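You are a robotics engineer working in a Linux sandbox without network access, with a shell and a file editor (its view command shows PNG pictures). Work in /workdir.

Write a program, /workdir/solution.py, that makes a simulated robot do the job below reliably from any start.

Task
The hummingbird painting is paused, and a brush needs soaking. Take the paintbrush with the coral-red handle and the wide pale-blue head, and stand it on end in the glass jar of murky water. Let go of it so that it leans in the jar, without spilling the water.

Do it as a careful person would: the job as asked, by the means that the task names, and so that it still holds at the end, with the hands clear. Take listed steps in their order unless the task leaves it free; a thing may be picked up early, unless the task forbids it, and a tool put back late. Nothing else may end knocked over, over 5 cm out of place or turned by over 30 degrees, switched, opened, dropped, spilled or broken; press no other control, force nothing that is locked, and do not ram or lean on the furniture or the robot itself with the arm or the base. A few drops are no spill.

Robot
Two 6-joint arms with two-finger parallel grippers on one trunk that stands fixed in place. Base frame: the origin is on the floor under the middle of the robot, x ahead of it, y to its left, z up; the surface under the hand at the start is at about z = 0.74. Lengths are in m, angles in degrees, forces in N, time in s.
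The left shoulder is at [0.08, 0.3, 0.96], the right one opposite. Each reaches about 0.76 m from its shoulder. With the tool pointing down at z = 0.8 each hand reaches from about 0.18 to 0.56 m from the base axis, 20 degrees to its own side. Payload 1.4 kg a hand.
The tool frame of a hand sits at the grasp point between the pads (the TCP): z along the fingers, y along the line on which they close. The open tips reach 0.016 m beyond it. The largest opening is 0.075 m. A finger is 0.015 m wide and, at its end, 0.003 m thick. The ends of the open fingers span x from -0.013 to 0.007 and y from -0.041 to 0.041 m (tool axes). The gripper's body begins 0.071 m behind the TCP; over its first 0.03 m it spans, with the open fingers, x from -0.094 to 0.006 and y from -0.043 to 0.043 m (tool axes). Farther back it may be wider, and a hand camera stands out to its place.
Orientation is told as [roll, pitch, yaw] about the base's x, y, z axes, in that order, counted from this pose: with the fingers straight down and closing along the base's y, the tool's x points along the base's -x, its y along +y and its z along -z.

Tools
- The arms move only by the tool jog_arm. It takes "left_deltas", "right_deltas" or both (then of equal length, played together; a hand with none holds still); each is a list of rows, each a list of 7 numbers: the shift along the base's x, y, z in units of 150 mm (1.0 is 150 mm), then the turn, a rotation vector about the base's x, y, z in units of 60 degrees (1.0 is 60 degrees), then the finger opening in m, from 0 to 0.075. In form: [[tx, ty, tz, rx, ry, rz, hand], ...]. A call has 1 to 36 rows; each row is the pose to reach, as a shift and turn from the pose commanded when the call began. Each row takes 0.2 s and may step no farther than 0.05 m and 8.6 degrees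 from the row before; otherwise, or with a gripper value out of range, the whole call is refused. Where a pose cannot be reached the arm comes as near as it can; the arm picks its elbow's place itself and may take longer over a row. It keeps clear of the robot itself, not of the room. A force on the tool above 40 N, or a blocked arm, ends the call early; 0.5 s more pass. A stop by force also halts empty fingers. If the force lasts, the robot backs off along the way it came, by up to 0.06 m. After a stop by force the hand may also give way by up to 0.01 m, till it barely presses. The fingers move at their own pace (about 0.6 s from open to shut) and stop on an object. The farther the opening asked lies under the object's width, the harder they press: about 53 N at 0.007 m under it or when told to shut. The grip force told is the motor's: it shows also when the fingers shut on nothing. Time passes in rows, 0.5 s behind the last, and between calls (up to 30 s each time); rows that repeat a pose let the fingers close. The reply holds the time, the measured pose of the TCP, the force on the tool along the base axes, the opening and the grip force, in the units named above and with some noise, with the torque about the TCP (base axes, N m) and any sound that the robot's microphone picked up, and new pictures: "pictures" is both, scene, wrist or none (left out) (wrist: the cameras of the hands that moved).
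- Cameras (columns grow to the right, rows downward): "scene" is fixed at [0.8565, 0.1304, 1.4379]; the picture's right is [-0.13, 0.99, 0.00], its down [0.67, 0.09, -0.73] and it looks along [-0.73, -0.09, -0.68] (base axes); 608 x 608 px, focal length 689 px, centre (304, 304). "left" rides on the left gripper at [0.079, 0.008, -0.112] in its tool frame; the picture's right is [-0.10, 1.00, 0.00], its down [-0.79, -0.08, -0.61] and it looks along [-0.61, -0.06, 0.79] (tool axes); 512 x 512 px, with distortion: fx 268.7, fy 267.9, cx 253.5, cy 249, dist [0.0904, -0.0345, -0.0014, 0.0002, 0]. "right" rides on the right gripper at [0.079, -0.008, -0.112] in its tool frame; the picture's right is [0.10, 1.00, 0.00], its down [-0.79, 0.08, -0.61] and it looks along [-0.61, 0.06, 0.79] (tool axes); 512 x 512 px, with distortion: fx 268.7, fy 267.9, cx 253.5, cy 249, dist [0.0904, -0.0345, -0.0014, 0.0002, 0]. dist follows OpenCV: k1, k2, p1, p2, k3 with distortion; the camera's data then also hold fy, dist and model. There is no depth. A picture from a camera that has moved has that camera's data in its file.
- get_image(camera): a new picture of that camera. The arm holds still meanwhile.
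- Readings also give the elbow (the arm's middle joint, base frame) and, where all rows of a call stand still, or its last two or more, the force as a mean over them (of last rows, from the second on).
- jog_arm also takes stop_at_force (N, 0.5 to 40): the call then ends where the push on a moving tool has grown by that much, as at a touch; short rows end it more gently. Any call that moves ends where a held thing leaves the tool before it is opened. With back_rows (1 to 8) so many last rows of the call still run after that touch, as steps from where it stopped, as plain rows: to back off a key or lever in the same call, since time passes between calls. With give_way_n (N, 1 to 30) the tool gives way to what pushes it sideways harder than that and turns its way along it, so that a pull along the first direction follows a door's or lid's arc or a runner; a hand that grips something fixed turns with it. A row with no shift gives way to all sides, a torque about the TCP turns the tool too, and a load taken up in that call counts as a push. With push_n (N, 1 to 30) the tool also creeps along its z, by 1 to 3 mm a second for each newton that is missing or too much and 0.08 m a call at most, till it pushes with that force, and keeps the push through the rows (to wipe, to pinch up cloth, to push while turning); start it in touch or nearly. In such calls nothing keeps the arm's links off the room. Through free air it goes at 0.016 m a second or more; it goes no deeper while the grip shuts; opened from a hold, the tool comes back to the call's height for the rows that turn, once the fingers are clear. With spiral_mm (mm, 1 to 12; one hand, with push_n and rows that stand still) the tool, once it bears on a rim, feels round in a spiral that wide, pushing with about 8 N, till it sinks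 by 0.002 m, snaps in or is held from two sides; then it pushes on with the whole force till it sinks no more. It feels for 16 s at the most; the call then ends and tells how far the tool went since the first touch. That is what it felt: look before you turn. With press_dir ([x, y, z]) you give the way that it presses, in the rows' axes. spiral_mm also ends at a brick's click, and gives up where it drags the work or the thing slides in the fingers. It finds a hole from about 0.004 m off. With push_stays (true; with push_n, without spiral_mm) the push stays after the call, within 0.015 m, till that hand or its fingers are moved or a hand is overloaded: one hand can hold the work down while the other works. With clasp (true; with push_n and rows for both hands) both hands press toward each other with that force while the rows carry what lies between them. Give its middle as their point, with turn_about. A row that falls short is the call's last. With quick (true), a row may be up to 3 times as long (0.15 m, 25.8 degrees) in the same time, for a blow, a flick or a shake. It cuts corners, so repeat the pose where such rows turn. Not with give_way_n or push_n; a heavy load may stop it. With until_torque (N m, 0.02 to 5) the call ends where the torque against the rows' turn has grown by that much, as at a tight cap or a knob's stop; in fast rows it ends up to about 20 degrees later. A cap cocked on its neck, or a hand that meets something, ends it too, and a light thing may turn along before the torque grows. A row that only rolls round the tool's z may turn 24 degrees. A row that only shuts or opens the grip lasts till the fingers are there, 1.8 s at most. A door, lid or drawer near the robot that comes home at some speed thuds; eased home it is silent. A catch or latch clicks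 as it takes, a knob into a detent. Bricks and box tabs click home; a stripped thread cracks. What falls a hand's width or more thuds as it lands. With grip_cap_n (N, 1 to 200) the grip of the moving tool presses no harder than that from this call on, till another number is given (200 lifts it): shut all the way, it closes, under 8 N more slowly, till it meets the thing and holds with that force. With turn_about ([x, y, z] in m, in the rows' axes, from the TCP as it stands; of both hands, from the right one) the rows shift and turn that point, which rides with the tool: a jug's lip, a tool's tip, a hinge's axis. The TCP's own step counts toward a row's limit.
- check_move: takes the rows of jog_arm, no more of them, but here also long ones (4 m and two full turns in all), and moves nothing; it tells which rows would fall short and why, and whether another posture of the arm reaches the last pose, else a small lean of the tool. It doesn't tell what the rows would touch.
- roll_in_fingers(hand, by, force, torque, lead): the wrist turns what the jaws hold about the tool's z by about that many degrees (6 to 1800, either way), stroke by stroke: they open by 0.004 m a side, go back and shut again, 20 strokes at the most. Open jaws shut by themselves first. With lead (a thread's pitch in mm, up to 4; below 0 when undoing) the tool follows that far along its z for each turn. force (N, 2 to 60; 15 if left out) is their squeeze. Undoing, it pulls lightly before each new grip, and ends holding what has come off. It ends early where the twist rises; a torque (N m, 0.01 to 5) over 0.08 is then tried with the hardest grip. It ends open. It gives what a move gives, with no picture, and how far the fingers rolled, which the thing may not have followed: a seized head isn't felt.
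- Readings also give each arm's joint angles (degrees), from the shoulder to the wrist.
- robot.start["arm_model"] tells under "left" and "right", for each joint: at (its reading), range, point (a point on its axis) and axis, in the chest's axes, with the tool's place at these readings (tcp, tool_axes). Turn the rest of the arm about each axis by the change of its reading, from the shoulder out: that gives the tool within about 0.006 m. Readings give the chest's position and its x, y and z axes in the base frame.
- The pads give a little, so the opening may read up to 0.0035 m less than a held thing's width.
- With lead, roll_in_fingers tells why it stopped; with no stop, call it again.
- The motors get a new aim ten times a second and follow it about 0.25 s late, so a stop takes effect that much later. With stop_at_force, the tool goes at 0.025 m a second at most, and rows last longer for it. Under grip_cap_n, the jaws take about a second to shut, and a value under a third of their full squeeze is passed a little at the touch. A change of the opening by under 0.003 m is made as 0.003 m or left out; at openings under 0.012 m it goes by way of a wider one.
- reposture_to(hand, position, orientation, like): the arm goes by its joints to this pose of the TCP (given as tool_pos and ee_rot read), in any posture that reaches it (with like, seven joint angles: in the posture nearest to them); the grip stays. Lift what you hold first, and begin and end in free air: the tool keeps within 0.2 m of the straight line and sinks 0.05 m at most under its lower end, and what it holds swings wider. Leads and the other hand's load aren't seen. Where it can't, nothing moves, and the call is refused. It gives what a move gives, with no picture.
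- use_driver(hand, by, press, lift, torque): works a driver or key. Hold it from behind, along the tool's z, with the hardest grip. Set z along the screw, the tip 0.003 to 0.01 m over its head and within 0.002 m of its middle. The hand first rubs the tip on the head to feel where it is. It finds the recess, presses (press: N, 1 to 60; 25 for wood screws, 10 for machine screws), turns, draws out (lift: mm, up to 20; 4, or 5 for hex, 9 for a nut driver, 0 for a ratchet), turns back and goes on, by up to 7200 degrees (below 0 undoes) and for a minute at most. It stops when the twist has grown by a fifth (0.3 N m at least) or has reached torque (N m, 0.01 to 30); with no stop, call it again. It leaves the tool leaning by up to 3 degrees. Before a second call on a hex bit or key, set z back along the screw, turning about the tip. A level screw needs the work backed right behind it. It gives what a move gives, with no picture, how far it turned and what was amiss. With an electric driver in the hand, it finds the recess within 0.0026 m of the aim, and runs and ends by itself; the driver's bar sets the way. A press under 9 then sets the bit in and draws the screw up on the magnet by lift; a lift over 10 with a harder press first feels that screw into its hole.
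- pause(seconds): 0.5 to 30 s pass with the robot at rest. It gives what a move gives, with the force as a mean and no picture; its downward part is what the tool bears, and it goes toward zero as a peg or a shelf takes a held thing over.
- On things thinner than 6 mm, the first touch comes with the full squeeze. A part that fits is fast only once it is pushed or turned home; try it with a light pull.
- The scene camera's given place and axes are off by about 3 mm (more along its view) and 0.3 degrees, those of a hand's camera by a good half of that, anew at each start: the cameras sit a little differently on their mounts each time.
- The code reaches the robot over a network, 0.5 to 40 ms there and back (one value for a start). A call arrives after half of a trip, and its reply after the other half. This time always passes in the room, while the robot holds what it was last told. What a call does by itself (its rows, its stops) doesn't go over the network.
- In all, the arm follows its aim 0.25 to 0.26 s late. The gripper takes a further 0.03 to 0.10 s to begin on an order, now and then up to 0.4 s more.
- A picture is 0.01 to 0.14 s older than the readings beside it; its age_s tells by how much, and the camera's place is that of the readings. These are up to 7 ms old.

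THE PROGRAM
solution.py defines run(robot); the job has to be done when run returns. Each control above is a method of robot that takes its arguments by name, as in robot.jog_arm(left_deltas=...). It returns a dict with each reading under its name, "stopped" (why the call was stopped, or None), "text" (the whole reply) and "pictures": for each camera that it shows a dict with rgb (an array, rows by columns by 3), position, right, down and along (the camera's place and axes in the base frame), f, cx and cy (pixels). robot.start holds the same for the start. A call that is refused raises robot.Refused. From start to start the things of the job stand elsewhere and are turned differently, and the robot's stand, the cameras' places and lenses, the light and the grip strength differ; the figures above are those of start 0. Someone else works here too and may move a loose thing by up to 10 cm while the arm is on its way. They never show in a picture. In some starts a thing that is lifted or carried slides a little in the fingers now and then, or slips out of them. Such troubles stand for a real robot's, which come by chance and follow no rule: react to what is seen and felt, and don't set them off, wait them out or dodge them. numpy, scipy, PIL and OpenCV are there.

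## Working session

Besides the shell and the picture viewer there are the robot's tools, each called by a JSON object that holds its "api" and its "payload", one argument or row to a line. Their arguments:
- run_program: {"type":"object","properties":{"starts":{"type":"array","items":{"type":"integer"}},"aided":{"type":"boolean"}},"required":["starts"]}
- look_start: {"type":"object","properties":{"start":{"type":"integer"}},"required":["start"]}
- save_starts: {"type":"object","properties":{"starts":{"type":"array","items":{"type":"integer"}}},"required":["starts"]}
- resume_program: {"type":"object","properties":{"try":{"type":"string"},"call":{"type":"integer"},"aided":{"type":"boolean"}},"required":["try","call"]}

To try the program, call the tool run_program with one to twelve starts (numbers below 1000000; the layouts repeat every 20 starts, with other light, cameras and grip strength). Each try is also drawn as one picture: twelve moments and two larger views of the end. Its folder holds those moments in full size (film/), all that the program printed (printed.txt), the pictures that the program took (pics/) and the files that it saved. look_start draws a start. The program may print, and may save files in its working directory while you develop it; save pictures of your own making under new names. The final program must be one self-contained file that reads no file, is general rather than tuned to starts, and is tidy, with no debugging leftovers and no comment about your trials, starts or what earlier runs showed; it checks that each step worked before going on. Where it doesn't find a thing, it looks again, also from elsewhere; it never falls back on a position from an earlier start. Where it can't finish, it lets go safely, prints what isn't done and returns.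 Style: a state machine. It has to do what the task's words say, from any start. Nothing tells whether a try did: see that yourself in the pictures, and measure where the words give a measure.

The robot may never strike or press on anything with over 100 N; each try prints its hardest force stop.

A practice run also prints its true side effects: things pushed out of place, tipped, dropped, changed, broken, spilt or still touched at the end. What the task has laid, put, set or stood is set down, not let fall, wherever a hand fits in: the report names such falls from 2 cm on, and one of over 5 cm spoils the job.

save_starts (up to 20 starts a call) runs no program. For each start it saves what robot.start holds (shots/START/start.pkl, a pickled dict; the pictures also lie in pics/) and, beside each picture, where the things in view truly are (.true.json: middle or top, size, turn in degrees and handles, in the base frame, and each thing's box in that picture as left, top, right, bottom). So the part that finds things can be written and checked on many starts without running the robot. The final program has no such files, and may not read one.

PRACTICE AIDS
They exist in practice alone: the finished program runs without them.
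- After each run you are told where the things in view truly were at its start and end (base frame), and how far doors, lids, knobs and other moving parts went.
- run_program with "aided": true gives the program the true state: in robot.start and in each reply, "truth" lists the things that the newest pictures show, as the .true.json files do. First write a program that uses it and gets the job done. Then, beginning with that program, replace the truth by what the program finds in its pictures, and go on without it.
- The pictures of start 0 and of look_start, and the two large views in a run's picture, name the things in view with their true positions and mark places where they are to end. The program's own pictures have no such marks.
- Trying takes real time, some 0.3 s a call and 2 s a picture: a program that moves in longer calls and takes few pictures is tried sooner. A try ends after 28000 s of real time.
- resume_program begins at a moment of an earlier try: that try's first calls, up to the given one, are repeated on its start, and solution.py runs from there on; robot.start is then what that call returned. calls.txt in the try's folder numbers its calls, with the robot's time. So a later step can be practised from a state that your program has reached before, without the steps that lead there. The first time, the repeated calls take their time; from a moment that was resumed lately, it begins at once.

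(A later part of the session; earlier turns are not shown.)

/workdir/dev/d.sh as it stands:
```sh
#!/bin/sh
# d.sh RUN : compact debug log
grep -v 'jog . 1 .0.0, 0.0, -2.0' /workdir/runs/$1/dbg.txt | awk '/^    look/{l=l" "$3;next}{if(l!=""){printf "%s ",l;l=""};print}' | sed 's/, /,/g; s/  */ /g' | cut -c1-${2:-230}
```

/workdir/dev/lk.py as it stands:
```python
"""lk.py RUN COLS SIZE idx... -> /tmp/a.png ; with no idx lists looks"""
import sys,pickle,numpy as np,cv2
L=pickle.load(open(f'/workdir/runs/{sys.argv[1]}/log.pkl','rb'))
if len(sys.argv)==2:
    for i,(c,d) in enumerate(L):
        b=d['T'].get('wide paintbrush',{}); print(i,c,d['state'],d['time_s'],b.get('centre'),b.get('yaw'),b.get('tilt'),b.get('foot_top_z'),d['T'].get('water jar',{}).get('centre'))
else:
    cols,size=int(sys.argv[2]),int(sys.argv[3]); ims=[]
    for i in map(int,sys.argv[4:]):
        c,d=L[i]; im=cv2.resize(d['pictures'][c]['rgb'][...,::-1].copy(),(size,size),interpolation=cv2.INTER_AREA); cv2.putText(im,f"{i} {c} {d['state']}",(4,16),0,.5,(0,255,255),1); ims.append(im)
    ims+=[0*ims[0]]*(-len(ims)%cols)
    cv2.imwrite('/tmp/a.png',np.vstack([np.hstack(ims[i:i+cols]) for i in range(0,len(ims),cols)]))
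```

{"api": "run_program", "payload": {
  "starts": [20,21,22,23,24,25,26,29,31,34,36,37],
  "aided": true
}}

```text
start 20: the program ran to its end; ended at 89 s after 78 calls; force stops 0; side effects: none; picture: runs/010_start20/film.png
truly, at the start (base frame, m): wide paintbrush middle [0.299, -0.116, 0.744], turned 97.0 degrees; water jar middle [0.475, -0.09, 0.787], turned -178.0 degrees; bottle cap middle [0.515, -0.263, 0.857], turned -95.0 degrees; bottle cap middle [0.508, -0.33, 0.857], turned -100.0 degrees; bottle of green paint middle [0.515, -0.263, 0.801], turned -95.0 degrees; bottle of orange paint middle [0.508, -0.33, 0.801], turned -100.0 degrees; pot lid middle [0.522, 0.325, 0.787], turned -90.0 degrees; pot lid middle [0.525, 0.23, 0.787], turned -90.0 degrees; bottle of yellow paint middle [0.505, -0.395, 0.801], turned -80.0 degrees; pot of white paint middle [0.522, 0.325, 0.765], turned -90.0 degrees; pot of red paint middle [0.525, 0.23, 0.765], turned -90.0 degrees; bottle of blue paint middle [0.562, -0.385, 0.801], turned -70.0 degrees; pot lid middle [0.615, 0.22, 0.787], turned -90.0 degrees; pot of purple paint middle [0.615, 0.22, 0.765], turned -90.0 degrees; sponge middle [0.64, 0.38, 0.756]
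truly, at the end (base frame, m): wide paintbrush middle [0.486, -0.103, 0.82], turned 138.0 degrees; water jar middle [0.475, -0.09, 0.787], turned -178.0 degrees; bottle cap middle [0.505, -0.395, 0.857], turned -80.0 degrees; bottle cap middle [0.508, -0.33, 0.857], turned -100.0 degrees; bottle cap middle [0.515, -0.263, 0.857], turned -95.0 degrees; bottle of yellow paint middle [0.505, -0.395, 0.801], turned -80.0 degrees; bottle cap middle [0.562, -0.385, 0.857], turned -70.0 degrees; bottle of orange paint middle [0.508, -0.33, 0.801], turned -100.0 degrees; bottle of green paint middle [0.515, -0.263, 0.801], turned -95.0 degrees; pot lid middle [0.522, 0.325, 0.787], turned -90.0 degrees; bottle of blue paint middle [0.562, -0.385, 0.801], turned -70.0 degrees; pot of white paint middle [0.522, 0.325, 0.765], turned -90.0 degrees; pot lid middle [0.525, 0.23, 0.787], turned -90.0 degrees; turntable plate middle [0.57, -0.58, 0.787], turned to -0.0 degrees (shut 0.0, open 360.0); pot of red paint middle [0.525, 0.23, 0.765], turned -90.0 degrees; painting turntable middle [0.57, -0.58, 0.76], turned 0.0 degrees
truly, parts that move: turntable plate turns from 0 (shut) to 360 (open) degrees: -0 at the start, -0 to -0 on the way, -0 at the end
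Done: the brush leans head down in the jar.
survey approach straddle !the brush did not stay where it was seen recover back_off survey approach straddle pick_up carry take_watch insert release survey finish t 89.5

start 21: the program ran to its end; ended at 139 s after 110 calls; force stops 0; side effects: none; picture: runs/010_start21/film.png
truly, at the start (base frame, m): wide paintbrush middle [0.507, -0.043, 0.744], turned 68.0 degrees; water jar middle [0.516, 0.122, 0.787], turned 37.0 degrees; bottle cap middle [0.565, -0.263, 0.857], turned -95.0 degrees; bottle cap middle [0.558, -0.33, 0.857], turned -100.0 degrees; bottle of green paint middle [0.565, -0.263, 0.801], turned -95.0 degrees; pot lid middle [0.575, 0.23, 0.787], turned -90.0 degrees; pot of red paint middle [0.575, 0.23, 0.765], turned -90.0 degrees; bottle of orange paint middle [0.558, -0.33, 0.801], turned -100.0 degrees; bottle cap middle [0.555, -0.395, 0.857], turned -80.0 degrees
truly, at the end (base frame, m): wide paintbrush middle [0.533, 0.119, 0.821], turned 162.0 degrees; water jar middle [0.516, 0.122, 0.787], turned 37.0 degrees; bottle cap middle [0.555, -0.395, 0.857], turned -80.0 degrees; bottle cap middle [0.558, -0.33, 0.857], turned -100.0 degrees; bottle of yellow paint middle [0.555, -0.395, 0.801], turned -80.0 degrees; bottle cap middle [0.565, -0.263, 0.857], turned -95.0 degrees; bottle cap middle [0.612, -0.385, 0.857], turned -70.0 degrees; bottle of orange paint middle [0.558, -0.33, 0.801], turned -100.0 degrees; pot lid middle [0.572, 0.325, 0.787], turned -90.0 degrees; bottle of green paint middle [0.565, -0.263, 0.801], turned -95.0 degrees; bottle of blue paint middle [0.612, -0.385, 0.801], turned -70.0 degrees; pot of white paint middle [0.572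, 0.325, 0.765], turned -90.0 degrees; pot lid middle [0.575, 0.23, 0.787], turned -90.0 degrees; pot of red paint middle [0.575, 0.23, 0.765], turned -90.0 degrees; turntable plate middle [0.62, -0.58, 0.787], turned to -0.0 degrees (shut 0.0, open 360.0)
truly, parts that move: turntable plate turns from 0 (shut) to 360 (open) degrees: -0 at the start, -0 to -0 on the way, -0 at the end
Done: the brush leans head down in the jar.
survey approach straddle pick_up lay_down back_off survey approach straddle pick_up carry take_watch insert release survey finish t 138.8

start 22: the program ran to its end; ended at 152 s after 118 calls; force stops 0; side effects: none; picture: runs/010_start22/film.png
truly, at the start (base frame, m): wide paintbrush middle [0.465, -0.245, 0.744], turned 84.0 degrees; water jar middle [0.519, 0.154, 0.787], turned 167.0 degrees; bottle cap middle [0.565, -0.213, 0.857], turned -95.0 degrees; bottle cap middle [0.558, -0.28, 0.857], turned -100.0 degrees; bottle cap middle [0.555, -0.345, 0.857], turned -80.0 degrees; bottle of green paint middle [0.565, -0.213, 0.801], turned -95.0 degrees; bottle of orange paint middle [0.558, -0.28, 0.801], turned -100.0 degrees; bottle of yellow paint middle [0.555, -0.345, 0.801], turned -80.0 degrees; bottle cap middle [0.612, -0.335, 0.857], turned -70.0 degrees; bottle of blue paint middle [0.612, -0.335, 0.801], turned -70.0 degrees; pot lid middle [0.575, 0.28, 0.787], turned -90.0 degrees
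truly, at the end (base frame, m): wide paintbrush middle [0.536, 0.151, 0.821], turned 164.0 degrees; water jar middle [0.519, 0.154, 0.787], turned 167.0 degrees; bottle cap middle [0.555, -0.345, 0.857], turned -80.0 degrees; bottle cap middle [0.558, -0.28, 0.857], turned -100.0 degrees; bottle of yellow paint middle [0.555, -0.345, 0.801], turned -80.0 degrees; bottle cap middle [0.612, -0.335, 0.857], turned -70.0 degrees; bottle cap middle [0.565, -0.213, 0.857], turned -95.0 degrees; bottle of orange paint middle [0.558, -0.28, 0.801], turned -100.0 degrees; pot of white paint middle [0.572, 0.375, 0.765], turned -90.0 degrees; pot lid middle [0.575, 0.28, 0.787], turned -90.0 degrees; bottle of blue paint middle [0.612, -0.335, 0.801], turned -70.0 degrees; bottle of green paint middle [0.565, -0.213, 0.801], turned -95.0 degrees; pot of red paint middle [0.575, 0.28, 0.765], turned -90.0 degrees; turntable plate middle [0.62, -0.53, 0.787], turned to -0.0 degrees (shut 0.0, open 360.0); painting turntable middle [0.62, -0.53, 0.76], turned 0.0 degrees
truly, parts that move: turntable plate turns from 0 (shut) to 360 (open) degrees: -0 at the start, -0 to -0 on the way, -0 at the end
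Done: the brush leans head down in the jar.
survey approach straddle pick_up lay_down back_off survey approach straddle pick_up carry take_watch insert release survey finish t 152.1

start 23: the program ran to its end; ended at 173 s after 113 calls; force stops 0; side effects: none; picture: runs/010_start23/film.png
truly, at the start (base frame, m): wide paintbrush middle [0.293, 0.0, 0.744], turned 28.0 degrees; water jar middle [0.501, 0.138, 0.787], turned 102.0 degrees; pot lid middle [0.525, 0.28, 0.787], turned -90.0 degrees; bottle cap middle [0.515, -0.213, 0.857], turned -95.0 degrees; pot of red paint middle [0.525, 0.28, 0.765], turned -90.0 degrees; pot lid middle [0.522, 0.375, 0.787], turned -90.0 degrees; pot of white paint middle [0.522, 0.375, 0.765], turned -90.0 degrees; bottle cap middle [0.508, -0.28, 0.857], turned -100.0 degrees; bottle of green paint middle [0.515, -0.213, 0.801], turned -95.0 degrees; pot lid middle [0.615, 0.27, 0.787], turned -90.0 degrees; bottle of orange paint middle [0.508, -0.28, 0.801], turned -100.0 degrees; pot of purple paint middle [0.615, 0.27, 0.765], turned -90.0 degrees; bottle cap middle [0.505, -0.345, 0.857], turned -80.0 degrees; bottle cap middle [0.562, -0.335, 0.857], turned -70.0 degrees; bottle of yellow paint middle [0.505, -0.345, 0.801], turned -80.0 degrees
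truly, at the end (base frame, m): wide paintbrush middle [0.517, 0.131, 0.821], turned 161.0 degrees; water jar middle [0.501, 0.138, 0.787], turned 102.0 degrees; bottle cap middle [0.505, -0.345, 0.857], turned -80.0 degrees; bottle cap middle [0.508, -0.28, 0.857], turned -100.0 degrees; bottle of yellow paint middle [0.505, -0.345, 0.801], turned -80.0 degrees; bottle cap middle [0.562, -0.335, 0.857], turned -70.0 degrees; pot of white paint middle [0.522, 0.375, 0.765], turned -90.0 degrees; bottle cap middle [0.515, -0.213, 0.857], turned -95.0 degrees; pot lid middle [0.525, 0.28, 0.787], turned -90.0 degrees; bottle of orange paint middle [0.508, -0.28, 0.801], turned -100.0 degrees; bottle of blue paint middle [0.562, -0.335, 0.801], turned -70.0 degrees; pot of red paint middle [0.525, 0.28, 0.765], turned -90.0 degrees; turntable plate middle [0.57, -0.53, 0.787], turned to -0.0 degrees (shut 0.0, open 360.0); bottle of green paint middle [0.515, -0.213, 0.801], turned -95.0 degrees; painting turntable middle [0.57, -0.53, 0.76], turned 0.0 degrees; pot lid middle [0.615, 0.27, 0.787], turned -90.0 degrees
truly, parts that move: turntable plate turns from 0 (shut) to 360 (open) degrees: -0 at the start, -0 to -0 on the way, -0 at the end
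Done: the brush leans head down in the jar.
survey approach straddle !the brush did not stay where it was seen recover back_off survey approach straddle pick_up carry take_watch insert take_watch insert release survey finish t 173.0

start 24: the program ran to its end; ended at 126 s after 89 calls; force stops 0; side effects: none; picture: runs/010_start24/film.png
truly, at the start (base frame, m): wide paintbrush middle [0.436, -0.169, 0.744], turned -165.0 degrees; water jar middle [0.48, 0.016, 0.787], turned 110.0 degrees; bottle cap middle [0.515, -0.263, 0.857], turned -95.0 degrees; bottle cap middle [0.508, -0.33, 0.857], turned -100.0 degrees; bottle of green paint middle [0.515, -0.263, 0.801], turned -95.0 degrees; bottle cap middle [0.505, -0.395, 0.857], turned -80.0 degrees; bottle of orange paint middle [0.508, -0.33, 0.801], turned -100.0 degrees; bottle cap middle [0.562, -0.385, 0.857], turned -70.0 degrees; bottle of yellow paint middle [0.505, -0.395, 0.801], turned -80.0 degrees; pot lid middle [0.525, 0.23, 0.787], turned -90.0 degrees; pot of red paint middle [0.525, 0.23, 0.765], turned -90.0 degrees; bottle of blue paint middle [0.562, -0.385, 0.801], turned -70.0 degrees; pot lid middle [0.522, 0.325, 0.787], turned -90.0 degrees
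truly, at the end (base frame, m): wide paintbrush middle [0.494, 0.026, 0.82], turned -146.0 degrees; water jar middle [0.48, 0.016, 0.787], turned 110.0 degrees; bottle cap middle [0.505, -0.395, 0.857], turned -80.0 degrees; bottle cap middle [0.508, -0.33, 0.857], turned -100.0 degrees; bottle of yellow paint middle [0.505, -0.395, 0.801], turned -80.0 degrees; bottle cap middle [0.515, -0.263, 0.857], turned -95.0 degrees; bottle cap middle [0.562, -0.385, 0.857], turned -70.0 degrees; bottle of orange paint middle [0.508, -0.33, 0.801], turned -100.0 degrees; pot lid middle [0.522, 0.325, 0.787], turned -90.0 degrees; bottle of green paint middle [0.515, -0.263, 0.801], turned -95.0 degrees; bottle of blue paint middle [0.562, -0.385, 0.801], turned -70.0 degrees; pot of white paint middle [0.522, 0.325, 0.765], turned -90.0 degrees; pot lid middle [0.525, 0.23, 0.787], turned -90.0 degrees; turntable plate middle [0.57, -0.58, 0.787], turned to -0.0 degrees (shut 0.0, open 360.0); pot of red paint middle [0.525, 0.23, 0.765], turned -90.0 degrees; painting turntable middle [0.57, -0.58, 0.76], turned 0.0 degrees
truly, parts that move: turntable plate turns from 0 (shut) to 360 (open) degrees: -0 at the start, -0 to -0 on the way, -0 at the end
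Done: the brush leans head down in the jar.
survey approach straddle pick_up carry take_watch insert release survey finish t 126.0

start 25: the program ran to its end; ended at 130 s after 111 calls; force stops 0; side effects: none; picture: runs/010_start25/film.png
truly, at the start (base frame, m): wide paintbrush middle [0.34, -0.085, 0.744], turned 83.0 degrees; water jar middle [0.5, 0.192, 0.787], turned 176.0 degrees; bottle cap middle [0.515, -0.163, 0.857], turned -95.0 degrees; bottle cap middle [0.508, -0.23, 0.857], turned -100.0 degrees; bottle of green paint middle [0.515, -0.163, 0.801], turned -95.0 degrees; pot lid middle [0.525, 0.33, 0.787], turned -90.0 degrees; bottle of orange paint middle [0.508, -0.23, 0.801], turned -100.0 degrees; pot of red paint middle [0.525, 0.33, 0.765], turned -90.0 degrees; bottle of yellow paint middle [0.505, -0.295, 0.801], turned -80.0 degrees; bottle cap middle [0.562, -0.285, 0.857], turned -70.0 degrees; pot lid middle [0.522, 0.425, 0.787], turned -90.0 degrees; pot lid middle [0.615, 0.32, 0.787], turned -90.0 degrees; bottle of blue paint middle [0.562, -0.285, 0.801], turned -70.0 degrees; bare clay hummingbird middle [0.623, 0.08, 0.764], turned -160.0 degrees; pot of white paint middle [0.522, 0.425, 0.765], turned -90.0 degrees; pot of purple paint middle [0.615, 0.32, 0.765], turned -90.0 degrees
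truly, at the end (base frame, m): wide paintbrush middle [0.518, 0.191, 0.821], turned 167.0 degrees; water jar middle [0.5, 0.192, 0.787], turned 176.0 degrees; bottle cap middle [0.505, -0.295, 0.857], turned -80.0 degrees; pot lid middle [0.522, 0.425, 0.787], turned -90.0 degrees; bottle cap middle [0.508, -0.23, 0.857], turned -100.0 degrees; pot lid middle [0.525, 0.33, 0.787], turned -90.0 degrees; bottle of yellow paint middle [0.505, -0.295, 0.801], turned -80.0 degrees; bottle cap middle [0.562, -0.285, 0.857], turned -70.0 degrees; pot of white paint middle [0.522, 0.425, 0.765], turned -90.0 degrees; pot of red paint middle [0.525, 0.33, 0.765], turned -90.0 degrees; bottle of orange paint middle [0.508, -0.23, 0.801], turned -100.0 degrees; turntable plate middle [0.57, -0.48, 0.787], turned to -0.0 degrees (shut 0.0, open 360.0); bottle cap middle [0.515, -0.163, 0.857], turned -95.0 degrees; bottle of blue paint middle [0.562, -0.285, 0.801], turned -70.0 degrees; painting turntable middle [0.57, -0.48, 0.76], turned 0.0 degrees; pot lid middle [0.615, 0.32, 0.787], turned -90.0 degrees
truly, parts that move: turntable plate turns from 0 (shut) to 360 (open) degrees: -0 at the start, -0 to -0 on the way, -0 at the end
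Done: the brush leans head down in the jar.
survey approach straddle pick_up lay_down back_off survey approach straddle pick_up carry take_watch insert take_watch insert release survey finish t 130.2

start 26: the program ran to its end; ended at 141 s after 114 calls; force stops 0; side effects: none; picture: runs/010_start26/film.png
truly, at the start (base frame, m): wide paintbrush middle [0.445, -0.062, 0.744], turned -97.0 degrees; water jar middle [0.602, 0.148, 0.787], turned 168.0 degrees; bottle cap middle [0.505, -0.345, 0.857], turned -80.0 degrees; bottle cap middle [0.508, -0.28, 0.857], turned -100.0 degrees; bottle of yellow paint middle [0.505, -0.345, 0.801], turned -80.0 degrees; bottle cap middle [0.562, -0.335, 0.857], turned -70.0 degrees; pot lid middle [0.525, 0.28, 0.787], turned -90.0 degrees; bottle of orange paint middle [0.508, -0.28, 0.801], turned -100.0 degrees; pot of red paint middle [0.525, 0.28, 0.765], turned -90.0 degrees; bottle cap middle [0.515, -0.213, 0.857], turned -95.0 degrees; turntable plate middle [0.57, -0.53, 0.787], turned to -0.0 degrees (shut 0.0, open 360.0); bottle of blue paint middle [0.562, -0.335, 0.801], turned -70.0 degrees; pot lid middle [0.522, 0.375, 0.787], turned -90.0 degrees; used-up paint tub middle [0.5, -0.655, 0.755], turned 20.0 degrees; bottle of green paint middle [0.515, -0.213, 0.801], turned -95.0 degrees; painting turntable middle [0.57, -0.53, 0.76], turned 0.0 degrees
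truly, at the end (base frame, m): wide paintbrush middle [0.619, 0.144, 0.82], turned 164.0 degrees; water jar middle [0.602, 0.148, 0.787], turned 168.0 degrees; bottle cap middle [0.505, -0.345, 0.857], turned -80.0 degrees; bottle cap middle [0.508, -0.28, 0.857], turned -100.0 degrees; bottle of yellow paint middle [0.505, -0.345, 0.801], turned -80.0 degrees; bottle cap middle [0.562, -0.335, 0.857], turned -70.0 degrees; pot lid middle [0.522, 0.375, 0.787], turned -90.0 degrees; bottle cap middle [0.515, -0.213, 0.857], turned -95.0 degrees; bottle of orange paint middle [0.508, -0.28, 0.801], turned -100.0 degrees; pot of white paint middle [0.522, 0.375, 0.765], turned -90.0 degrees; bottle of blue paint middle [0.562, -0.335, 0.801], turned -70.0 degrees; pot lid middle [0.525, 0.28, 0.787], turned -90.0 degrees; turntable plate middle [0.57, -0.53, 0.787], turned to -0.0 degrees (shut 0.0, open 360.0); bottle of green paint middle [0.515, -0.213, 0.801], turned -95.0 degrees; pot of red paint middle [0.525, 0.28, 0.765], turned -90.0 degrees; painting turntable middle [0.57, -0.53, 0.76], turned 0.0 degrees
truly, parts that move: turntable plate turns from 0 (shut) to 360 (open) degrees: -0 at the start, -0 to -0 on the way, -0 at the end
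Done: the brush leans head down in the jar.
survey approach straddle pick_up lay_down back_off survey approach straddle pick_up carry take_watch insert release survey finish t 141.2

start 29: the program ran to its end; ended at 244 s after 182 calls; force stops 0; side effects: none; picture: runs/010_start29/film.png
truly, at the start (base frame, m): wide paintbrush middle [0.43, -0.15, 0.744], turned 70.0 degrees; water jar middle [0.527, 0.153, 0.787], turned 10.0 degrees; bottle cap middle [0.515, -0.213, 0.857], turned -95.0 degrees; bottle cap middle [0.508, -0.28, 0.857], turned -100.0 degrees; bottle of green paint middle [0.515, -0.213, 0.801], turned -95.0 degrees; bottle of orange paint middle [0.508, -0.28, 0.801], turned -100.0 degrees; pot lid middle [0.525, 0.28, 0.787], turned -90.0 degrees; bottle of yellow paint middle [0.505, -0.345, 0.801], turned -80.0 degrees; pot of red paint middle [0.525, 0.28, 0.765], turned -90.0 degrees; pot lid middle [0.522, 0.375, 0.787], turned -90.0 degrees; bottle of blue paint middle [0.562, -0.335, 0.801], turned -70.0 degrees; pot of white paint middle [0.522, 0.375, 0.765], turned -90.0 degrees; pot lid middle [0.615, 0.27, 0.787], turned -90.0 degrees; pot of purple paint middle [0.615, 0.27, 0.765], turned -90.0 degrees; bare clay hummingbird middle [0.623, 0.03, 0.764], turned -160.0 degrees
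truly, at the end (base frame, m): wide paintbrush middle [0.543, 0.148, 0.82], turned 161.0 degrees; water jar middle [0.527, 0.153, 0.787], turned 10.0 degrees; bottle cap middle [0.505, -0.345, 0.857], turned -80.0 degrees; bottle cap middle [0.508, -0.28, 0.857], turned -100.0 degrees; bottle of yellow paint middle [0.505, -0.345, 0.801], turned -80.0 degrees; bottle cap middle [0.562, -0.335, 0.857], turned -70.0 degrees; pot lid middle [0.522, 0.375, 0.787], turned -90.0 degrees; bottle cap middle [0.515, -0.213, 0.857], turned -95.0 degrees; bottle of orange paint middle [0.508, -0.28, 0.801], turned -100.0 degrees; pot of white paint middle [0.522, 0.375, 0.765], turned -90.0 degrees; pot lid middle [0.525, 0.28, 0.787], turned -90.0 degrees; bottle of blue paint middle [0.562, -0.335, 0.801], turned -70.0 degrees; bottle of green paint middle [0.515, -0.213, 0.801], turned -95.0 degrees; turntable plate middle [0.57, -0.53, 0.787], turned to -0.0 degrees (shut 0.0, open 360.0); pot of red paint middle [0.525, 0.28, 0.765], turned -90.0 degrees; painting turntable middle [0.57, -0.53, 0.76], turned 0.0 degrees
truly, parts that move: turntable plate turns from 0 (shut) to 360 (open) degrees: -0 at the start, -0 to -0 on the way, -0 at the end
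Done: the brush leans head down in the jar.
survey approach straddle !the brush did not stay where it was seen recover back_off survey approach straddle pick_up lay_down back_off survey approach straddle pick_up !the brush slipped from the fingers recover back_off survey approach straddle pick_up carry take_watch insert release survey finish t 243.9

start 31: the program ran to its end; ended at 406 s after 439 calls; force stops 0; side effects: none; picture: runs/010_start31/film.png
truly, at the start (base frame, m): wide paintbrush middle [0.307, -0.05, 0.744], turned 14.0 degrees; water jar middle [0.465, -0.068, 0.787], turned 90.0 degrees; bottle cap middle [0.515, -0.263, 0.857], turned -95.0 degrees; bottle cap middle [0.508, -0.33, 0.857], turned -100.0 degrees; bottle of green paint middle [0.515, -0.263, 0.801], turned -95.0 degrees; bottle cap middle [0.505, -0.395, 0.857], turned -80.0 degrees; bottle of orange paint middle [0.508, -0.33, 0.801], turned -100.0 degrees; pot lid middle [0.525, 0.23, 0.787], turned -90.0 degrees; bottle cap middle [0.562, -0.385, 0.857], turned -70.0 degrees; bottle of yellow paint middle [0.505, -0.395, 0.801], turned -80.0 degrees; pot of red paint middle [0.525, 0.23, 0.765], turned -90.0 degrees; bottle of blue paint middle [0.562, -0.385, 0.801], turned -70.0 degrees; pot lid middle [0.522, 0.325, 0.787], turned -90.0 degrees; pot of white paint middle [0.522, 0.325, 0.765], turned -90.0 degrees; pot lid middle [0.615, 0.22, 0.787], turned -90.0 degrees
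truly, at the end (base frame, m): wide paintbrush middle [0.362, 0.036, 0.744], turned -120.0 degrees; water jar middle [0.468, -0.071, 0.787], turned 95.0 degrees; bottle cap middle [0.505, -0.395, 0.857], turned -80.0 degrees; bottle cap middle [0.508, -0.33, 0.857], turned -100.0 degrees; bottle cap middle [0.562, -0.385, 0.857], turned -70.0 degrees; bottle of yellow paint middle [0.505, -0.395, 0.801], turned -80.0 degrees; bottle cap middle [0.515, -0.263, 0.857], turned -95.0 degrees; bottle of orange paint middle [0.508, -0.33, 0.801], turned -100.0 degrees; pot lid middle [0.522, 0.325, 0.787], turned -90.0 degrees; bottle of blue paint middle [0.562, -0.385, 0.801], turned -70.0 degrees; bottle of green paint middle [0.515, -0.263, 0.801], turned -95.0 degrees; pot of white paint middle [0.522, 0.325, 0.765], turned -90.0 degrees; pot lid middle [0.525, 0.23, 0.787], turned -90.0 degrees; turntable plate middle [0.57, -0.58, 0.787], turned to -0.0 degrees (shut 0.0, open 360.0); pot of red paint middle [0.525, 0.23, 0.765], turned -90.0 degrees; painting turntable middle [0.57, -0.58, 0.76], turned 0.0 degrees
truly, parts that move: turntable plate turns from 0 (shut) to 360 (open) degrees: -0 at the start, -0 to -0 on the way, -0 at the end
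Not done: the brush is not seen standing in the jar; a move was stopped: stopped in row 1 (left hand): the held thing left the tool; the commanded pose is now the measured one.
survey approach straddle pick_up lay_down back_off survey approach straddle pick_up carry take_watch insert take_watch insert take_watch insert take_watch !no camera showed both the brush's head and the jar recover lay_down !a move was stopped: stopped in row 1 (left hand): the held thing left  recover back_off survey approach straddle pick_up lay_down back_off survey approach straddle pick_up lay_down back_off survey approach straddle pick_up lay_down back_off survey approach straddle pick_up lay_down back_off survey approach straddle pick_up lay_down back_off survey approach straddle pick_up lay_down back_off survey approach straddle pick_up lay_down back_off survey approach straddle pick_up lay_down back_off give_up t 406.0

start 34: the program ran to its end; ended at 153 s after 122 calls; force stops 0; side effects: none; picture: runs/010_start34/film.png
truly, at the start (base frame, m): wide paintbrush middle [0.414, -0.131, 0.744], turned -158.0 degrees; water jar middle [0.491, 0.134, 0.787], turned -65.0 degrees; bottle cap middle [0.515, -0.213, 0.857], turned -95.0 degrees; bottle cap middle [0.508, -0.28, 0.857], turned -100.0 degrees; bottle of green paint middle [0.515, -0.213, 0.801], turned -95.0 degrees; bottle cap middle [0.505, -0.345, 0.857], turned -80.0 degrees; bottle of orange paint middle [0.508, -0.28, 0.801], turned -100.0 degrees; bottle cap middle [0.562, -0.335, 0.857], turned -70.0 degrees; pot lid middle [0.525, 0.28, 0.787], turned -90.0 degrees; bottle of yellow paint middle [0.505, -0.345, 0.801], turned -80.0 degrees; pot of red paint middle [0.525, 0.28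, 0.765], turned -90.0 degrees; bottle of blue paint middle [0.562, -0.335, 0.801], turned -70.0 degrees; pot lid middle [0.522, 0.375, 0.787], turned -90.0 degrees; pot lid middle [0.615, 0.27, 0.787], turned -90.0 degrees; pot of white paint middle [0.522, 0.375, 0.765], turned -90.0 degrees; pot of purple paint middle [0.615, 0.27, 0.765], turned -90.0 degrees
truly, at the end (base frame, m): wide paintbrush middle [0.505, 0.123, 0.821], turned 149.0 degrees; water jar middle [0.491, 0.134, 0.787], turned -65.0 degrees; bottle cap middle [0.505, -0.345, 0.857], turned -80.0 degrees; bottle cap middle [0.508, -0.28, 0.857], turned -100.0 degrees; bottle of yellow paint middle [0.505, -0.345, 0.801], turned -80.0 degrees; bottle cap middle [0.562, -0.335, 0.857], turned -70.0 degrees; pot lid middle [0.522, 0.375, 0.787], turned -90.0 degrees; bottle cap middle [0.515, -0.213, 0.857], turned -95.0 degrees; bottle of orange paint middle [0.508, -0.28, 0.801], turned -100.0 degrees; pot of white paint middle [0.522, 0.375, 0.765], turned -90.0 degrees; bottle of blue paint middle [0.562, -0.335, 0.801], turned -70.0 degrees; pot lid middle [0.525, 0.28, 0.787], turned -90.0 degrees; bottle of green paint middle [0.515, -0.213, 0.801], turned -95.0 degrees; turntable plate middle [0.57, -0.53, 0.787], turned to -0.0 degrees (shut 0.0, open 360.0); pot of red paint middle [0.525, 0.28, 0.765], turned -90.0 degrees; painting turntable middle [0.57, -0.53, 0.76], turned 0.0 degrees
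truly, parts that move: turntable plate turns from 0 (shut) to 360 (open) degrees: -0 at the start, -0 to -0 on the way, -0 at the end
Done: the brush leans head down in the jar.
survey approach straddle pick_up lay_down back_off survey approach straddle pick_up carry take_watch insert release survey finish t 152.6

start 36: the program ran to its end; ended at 140 s after 106 calls; force stops 0; side effects: none; picture: runs/010_start36/film.png
truly, at the start (base frame, m): wide paintbrush middle [0.448, -0.129, 0.744], turned -82.0 degrees; water jar middle [0.562, 0.202, 0.787], turned -68.0 degrees; bottle cap middle [0.555, -0.295, 0.857], turned -80.0 degrees; bottle cap middle [0.558, -0.23, 0.857], turned -100.0 degrees; bottle of yellow paint middle [0.555, -0.295, 0.801], turned -80.0 degrees; pot lid middle [0.575, 0.33, 0.787], turned -90.0 degrees; bottle cap middle [0.612, -0.285, 0.857], turned -70.0 degrees; turntable plate middle [0.62, -0.48, 0.787], turned to -0.0 degrees (shut 0.0, open 360.0); pot of red paint middle [0.575, 0.33, 0.765], turned -90.0 degrees; bottle of orange paint middle [0.558, -0.23, 0.801], turned -100.0 degrees; bottle cap middle [0.565, -0.163, 0.857], turned -95.0 degrees; bottle of blue paint middle [0.612, -0.285, 0.801], turned -70.0 degrees; painting turntable middle [0.62, -0.48, 0.76], turned 0.0 degrees
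truly, at the end (base frame, m): wide paintbrush middle [0.579, 0.197, 0.82], turned 166.0 degrees; water jar middle [0.562, 0.202, 0.787], turned -68.0 degrees; bottle cap middle [0.555, -0.295, 0.857], turned -80.0 degrees; bottle cap middle [0.558, -0.23, 0.857], turned -100.0 degrees; bottle of yellow paint middle [0.555, -0.295, 0.801], turned -80.0 degrees; bottle cap middle [0.612, -0.285, 0.857], turned -70.0 degrees; pot lid middle [0.575, 0.33, 0.787], turned -90.0 degrees; bottle of orange paint middle [0.558, -0.23, 0.801], turned -100.0 degrees; bottle cap middle [0.565, -0.163, 0.857], turned -95.0 degrees; turntable plate middle [0.62, -0.48, 0.787], turned to -0.0 degrees (shut 0.0, open 360.0); pot of red paint middle [0.575, 0.33, 0.765], turned -90.0 degrees; bottle of blue paint middle [0.612, -0.285, 0.801], turned -70.0 degrees; painting turntable middle [0.62, -0.48, 0.76], turned 0.0 degrees; bottle of green paint middle [0.565, -0.163, 0.801], turned -95.0 degrees
truly, parts that move: turntable plate turns from 0 (shut) to 360 (open) degrees: -0 at the start, -0 to -0 on the way, -0 at the end
Done: the brush leans head down in the jar.
survey approach straddle pick_up lay_down back_off survey approach straddle pick_up carry take_watch insert release survey finish t 139.8

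start 37: the program ran to its end; ended at 180 s after 131 calls; force stops 0; side effects: none; picture: runs/010_start37/film.png
truly, at the start (base frame, m): wide paintbrush middle [0.345, 0.008, 0.744], turned -63.0 degrees; water jar middle [0.493, 0.169, 0.787], turned -134.0 degrees; bottle cap middle [0.505, -0.295, 0.857], turned -80.0 degrees; bottle cap middle [0.508, -0.23, 0.857], turned -100.0 degrees; bottle of yellow paint middle [0.505, -0.295, 0.801], turned -80.0 degrees; bottle of orange paint middle [0.508, -0.23, 0.801], turned -100.0 degrees; bottle cap middle [0.562, -0.285, 0.857], turned -70.0 degrees; bottle cap middle [0.515, -0.163, 0.857], turned -95.0 degrees; bottle of blue paint middle [0.562, -0.285, 0.801], turned -70.0 degrees; bottle of green paint middle [0.515, -0.163, 0.801], turned -95.0 degrees; turntable plate middle [0.57, -0.48, 0.787], turned to -0.0 degrees (shut 0.0, open 360.0); painting turntable middle [0.57, -0.48, 0.76], turned 0.0 degrees; pot lid middle [0.525, 0.33, 0.787], turned -90.0 degrees; pot of red paint middle [0.525, 0.33, 0.765], turned -90.0 degrees; spare tub lid middle [0.77, -0.32, 0.745], turned 0.0 degrees; plastic cup middle [0.715, -0.061, 0.772], turned -37.0 degrees
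truly, at the end (base frame, m): wide paintbrush middle [0.509, 0.163, 0.821], turned 161.0 degrees; water jar middle [0.493, 0.169, 0.787], turned -133.0 degrees; bottle cap middle [0.505, -0.295, 0.857], turned -80.0 degrees; bottle cap middle [0.508, -0.23, 0.857], turned -100.0 degrees; pot lid middle [0.522, 0.425, 0.787], turned -90.0 degrees; bottle of yellow paint middle [0.505, -0.295, 0.801], turned -80.0 degrees; bottle cap middle [0.562, -0.285, 0.857], turned -70.0 degrees; pot lid middle [0.525, 0.33, 0.787], turned -90.0 degrees; pot of white paint middle [0.522, 0.425, 0.765], turned -90.0 degrees; pot of red paint middle [0.525, 0.33, 0.765], turned -90.0 degrees; bottle of orange paint middle [0.508, -0.23, 0.801], turned -100.0 degrees; turntable plate middle [0.57, -0.48, 0.787], turned to -0.0 degrees (shut 0.0, open 360.0); bottle cap middle [0.515, -0.163, 0.857], turned -95.0 degrees; bottle of blue paint middle [0.562, -0.285, 0.801], turned -70.0 degrees; painting turntable middle [0.57, -0.48, 0.76], turned 0.0 degrees; bottle of green paint middle [0.515, -0.163, 0.801], turned -95.0 degrees
truly, parts that move: turntable plate turns from 0 (shut) to 360 (open) degrees: -0 at the start, -0 to -0 on the way, -0 at the end
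Done: the brush leans head down in the jar.
survey approach straddle pick_up lay_down back_off survey approach straddle pick_up carry take_watch insert release survey finish t 179.6
```

```bash
cd /workdir; sh dev/d.sh 010_start31 210 | awk '/== pick_up/{n++} n>=2' | head -60 | grep -v 'lying'; sh dev/d.sh 010_start31 200 | grep 'plan room'
```

```text
== pick_up ('left',0.116,0,1) None 
 jog l 1 [0.0,0.0,0.0] t 73.9 [370.2,43.8,758.1] [-0.2,0.0,60.0] F [-0.2,0.0,2.5] w 0.0048 
 jog l 5 [0.0,0.0,60.0] t 75.4 [363.4,49.0,805.6] [1.7,-0.1,60.0] F [0.9,0.6,-2.4] w 0.0048 
== carry ('left',0.116,0,1) None 
 #16 jog l 22 [102.6,-113.5,210.3] t 80.4 [470.6,-66.1,1016.0] [-31.4,-56.6,-5.4] F [1.3,-0.7,-1.1] w 0.0042 
 jog l 9 [11.1,-14.2,-26.7] t 82.8 [482.1,-78.6,1001.1] [-2.8,-78.1,-40.0] F [1.2,-0.1,1.5] w 0.0042 
== take_watch ('left',0.116,0,1) None 
 jog r 22 [52.1,170.9,9.9] t 87.7 [352.3,-249.4,1040.5] [-3.3,-39.4,40.4] F [3.6,-1.5,2.8] w 0.075 
 jog r 6 [-4.3,48.9,7.1] t 89.4 [346.9,-200.8,1045.8] [-0.2,-44.3,38.1] F [2.2,-0.8,2.6] w 0.075 
== insert ('left',0.116,0,1) None 
 #17 #18 #19 == take_watch ('left',0.116,0,1) None 
 jog r 18 [-32.9,71.0,-1.2] t 93.8 [313.1,-129.8,1045.3] [0.0,-44.3,13.0] F [-1.3,-2.0,-2.4] w 0.075 
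== insert ('left',0.116,0,1) None 
 #20 #21 #22 == take_watch ('left',0.116,0,1) None 
 jog r 22 [51.6,-78.3,-7.2] t 98.9 [365.4,-207.4,1037.4] [0.6,-38.7,44.0] F [-2.3,1.1,-2.2] w 0.075 
 jog r 7 [15.9,-25.2,6.5] t 100.9 [382.4,-233.4,1043.8] [-0.3,-43.8,52.2] F [-4.0,1.3,-3.3] w 0.075 
== insert ('left',0.116,0,1) None 
 #23 #24 #25 == take_watch ('left',0.116,0,1) None 
!! TROUBLE no camera showed both the brush's head and the jar
== recover ('left',0.116,0,1) None 
== lay_down ('left',0.116,0,1) [0.36,0.03,0.74] 
 jog r 18 [-82.4,-186.6,-13.8] t 105.2 [300.9,-417.7,1029.5] [0.3,-30.7,41.9] F [-0.7,3.7,-3.2] w 0.075 
 jog l 22 [-69.6,76.2,-105.9] t 110.2 [408.9,-7.3,894.6] [-22.7,-10.1,29.6] F [-5.6,2.5,-1.2] w 0.0042 
 jog l 10 [-42.5,49.0,-77.8] t 112.7 [372.0,41.9,827.1] [-1.5,0.4,59.3] F [-0.1,1.6,4.2] w 0.0042 
 jog l 6 [-2.3,5.0,-51.6] t 114.4 [370.5,43.9,768.2] [-0.1,0.2,60.3] F [0.1,-0.1,2.6] w 0.0042 
!! TROUBLE a move was stopped: stopped in row 1 (left hand): the held thing left the tool; the commanded pose is now the measured one
== recover ('left',0.116,0,1) [0.36,0.03,0.74] 
 jog l 1 [0.0,0.0,0.0] t 118.7 [370.0,43.9,763.9] [-0.1,0.4,60.3] F [-0.4,0.2,0.9] w 0.0319 
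== back_off ('left',0.116,0,1) [0.36,0.03,0.74] 
 jog l 8 [0.0,0.0,116.1] t 120.8 [366.4,46.2,870.2] [1.0,0.3,60.2] F [-1.7,1.0,-3.1] w 0.0319 
== survey ('left',0.116,0,1) [0.36,0.03,0.74] 
 plan room 12 ('left',0.085,0,1) [0.36,0.03,0.74] jar [470.3,-72.1,834.0] true [ 0.468 -0.071 0.834]
== approach ('left',0.085,0,1) [0.36,0.03,0.74] 
 jog l 6 [-9.7,-33.2,-14.7] t 126.2 [359.5,12.8,868.0] [-1.2,0.4,60.5] F [-1.8,1.8,0.1] w 0.0319 
 jog l 1 [-7.5,-4.7,-10.6] t 127.0 [353.7,6.0,858.4] [-0.4,-0.2,60.4] F [0.1,0.4,1.0] w 0.0319 
 jog l 2 [-2.0,1.9,-50.3] t 128.0 [351.7,6.9,807.8] [-0.6,-0.1,60.5] F [0.3,0.0,2.5] w 0.0319 
 jog l 1 [-0.9,1.6,-29.1] t 128.7 [350.7,8.9,776.5] [0.7,-0.3,60.3] F [1.5,-1.6,0.9] w 0.0319 
== straddle ('left',0.085,0,1) [0.36,0.03,0.74] 
 jog l 1 [0.0,0.0,3.0] t 138.1 [350.9,8.6,758.6] [0.7,-0.3,60.2] F [-2.8,1.6,2.8] w 0.0319 
== pick_up ('left',0.085,0,1) [0.36,0.03,0.74] 
 jog l 1 [0.0,0.0,0.0] t 139.1 [352.4,7.5,758.8] [0.3,-0.1,60.3] F [-0.9,0.2,2.3] w 0.0059 
 jog l 4 [0.0,0.0,60.0] t 140.4 [346.8,11.2,806.0] [2.2,-0.5,60.1] F [-3.7,3.5,-0.7] w 0.0059 
== lay_down ('left',0.085,0,1) [0.36,0.03,0.74] 
 jog l 7 [7.4,8.8,9.5] t 142.3 [360.2,14.7,828.4] [-1.7,0.3,60.3] F [-2.0,0.5,1.2] w 0.0059 
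 jog l 6 [-6.0,5.3,-52.9] t 144.1 [353.4,19.6,774.2] [0.0,0.1,59.9] F [0.7,-0.4,3.1] w 0.0059 
 jog l 1 [0.0,0.0,3.0] t 152.0 [352.3,21.5,758.7] [0.0,0.1,60.0] F [-1.6,1.2,2.8] w 0.0059 
 jog l 1 [0.0,0.0,0.0] t 152.9 [352.3,21.5,758.6] [0.0,0.1,60.0] F [-2.2,0.6,2.1] w 0.0319 
== back_off ('left',0.085,0,1) [0.36,0.03,0.74] 
 jog l 9 [0.0,0.0,121.4] t 155.2 [349.0,25.1,867.8] [1.7,-0.1,59.9] F [-0.2,-0.1,-2.0] w 0.0319 
== survey ('left',0.085,0,1) [0.36,0.03,0.74] 
 plan room 12 ('left',0.085,0,1) [0.36,0.03,0.74] jar [470.3,-72.1,834.0] true [ 0.468 -0.071 0.834]
== approach ('left',0.085,0,1) [0.36,0.03,0.74] 
 plan room 9 ('left',0.085,0,1) [0.36,0.03,0.74] jar [467.3,-69.8,834.0] true [ 0.465 -0.068 0.834]
 plan room 20 ('left',0.116,0,1) None jar [467.3,-69.8,834.0] true [ 0.465 -0.068 0.834]
 plan room 12 ('left',0.085,0,1) [0.36,0.03,0.74] jar [470.3,-72.1,834.0] true [ 0.468 -0.071 0.834]
 plan room 12 ('left',0.085,0,1) [0.36,0.03,0.74] jar [470.3,-72.1,834.0] true [ 0.468 -0.071 0.834]
 plan room 12 ('left',0.085,0,1) [0.36,0.03,0.74] jar [470.3,-72.1,834.0] true [ 0.468 -0.071 0.834]
 plan room 12 ('left',0.085,0,1) [0.36,0.03,0.74] jar [470.3,-72.1,834.0] true [ 0.468 -0.071 0.834]
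 plan room 12 ('left',0.085,0,1) [0.36,0.03,0.74] jar [470.3,-72.1,834.0] true [ 0.468 -0.071 0.834]
 plan room 12 ('left',0.085,0,1) [0.36,0.03,0.74] jar [470.3,-72.1,834.0] true [ 0.468 -0.071 0.834]
 plan room 12 ('left',0.085,0,1) [0.36,0.03,0.74] jar [470.3,-72.1,834.0] true [ 0.468 -0.071 0.834]
 plan room 12 ('left',0.085,0,1) [0.36,0.03,0.74] jar [470.3,-72.1,834.0] true [ 0.468 -0.071 0.834]
```

```bash
cd /workdir && python3 dev/lk.py 010_start31 | awk '{k=$5$6$7$8$9$12$13; if(k!=l)print; l=k}' | head -30
```

```text
0 scene survey 0.0 [0.307, -0.05, 0.744] 14.0 0 [0.739, 0.748] [0.465, -0.068, 0.787]
8 scene survey 56.4 [0.361, 0.034, 0.744] -120.0 0 [0.739, 0.748] [0.465, -0.068, 0.787]
16 scene carry 75.4 [0.356, 0.037, 0.79] -120.0 2 [0.786, 0.795] [0.465, -0.068, 0.787]
17 scene insert 89.4 [0.506, -0.098, 0.967] -43.0 121 [0.887, 1.047] [0.468, -0.071, 0.787]
23 scene insert 100.9 [0.506, -0.098, 0.966] -43.0 121 [0.886, 1.047] [0.468, -0.071, 0.787]
26 scene survey 120.8 [0.359, 0.025, 0.744] -119.0 0 [0.739, 0.748] [0.468, -0.071, 0.787]
34 scene survey 155.2 [0.36, 0.037, 0.744] -120.0 0 [0.739, 0.748] [0.468, -0.071, 0.787]
50 scene survey 224.1 [0.362, 0.035, 0.744] -120.0 0 [0.739, 0.748] [0.468, -0.071, 0.787]
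58 scene survey 258.3 [0.363, 0.033, 0.744] -119.0 0 [0.739, 0.748] [0.468, -0.071, 0.787]
66 scene survey 292.4 [0.358, 0.036, 0.744] -120.0 0 [0.739, 0.748] [0.468, -0.071, 0.787]
74 scene survey 326.5 [0.364, 0.038, 0.744] -120.0 0 [0.739, 0.748] [0.468, -0.071, 0.787]
82 scene survey 361.7 [0.362, 0.035, 0.744] -120.0 0 [0.739, 0.748] [0.468, -0.071, 0.787]
```

```bash
cd /workdir && python3 dev/lk.py 010_start31 4 420 15 16 17 18 19 20 22 25; grep -n "" runs/010_start31/calls.txt | sed -n '60,72p' | cut -c1-200
```

```text
60:60 66.4 s jog_arm
61:61 67.1 s jog_arm
62:62 67.9 s jog_arm
63:63 68.6 s jog_arm
64:64 69.3 s jog_arm
65:65 70.0 s jog_arm
66:66 70.8 s jog_arm
67:67 71.5 s jog_arm
68:68 72.2 s jog_arm
69:69 72.9 s jog_arm
70:70 72.9 s get_image
71:71 73.9 s jog_arm
72:72 75.4 s jog_arm
```

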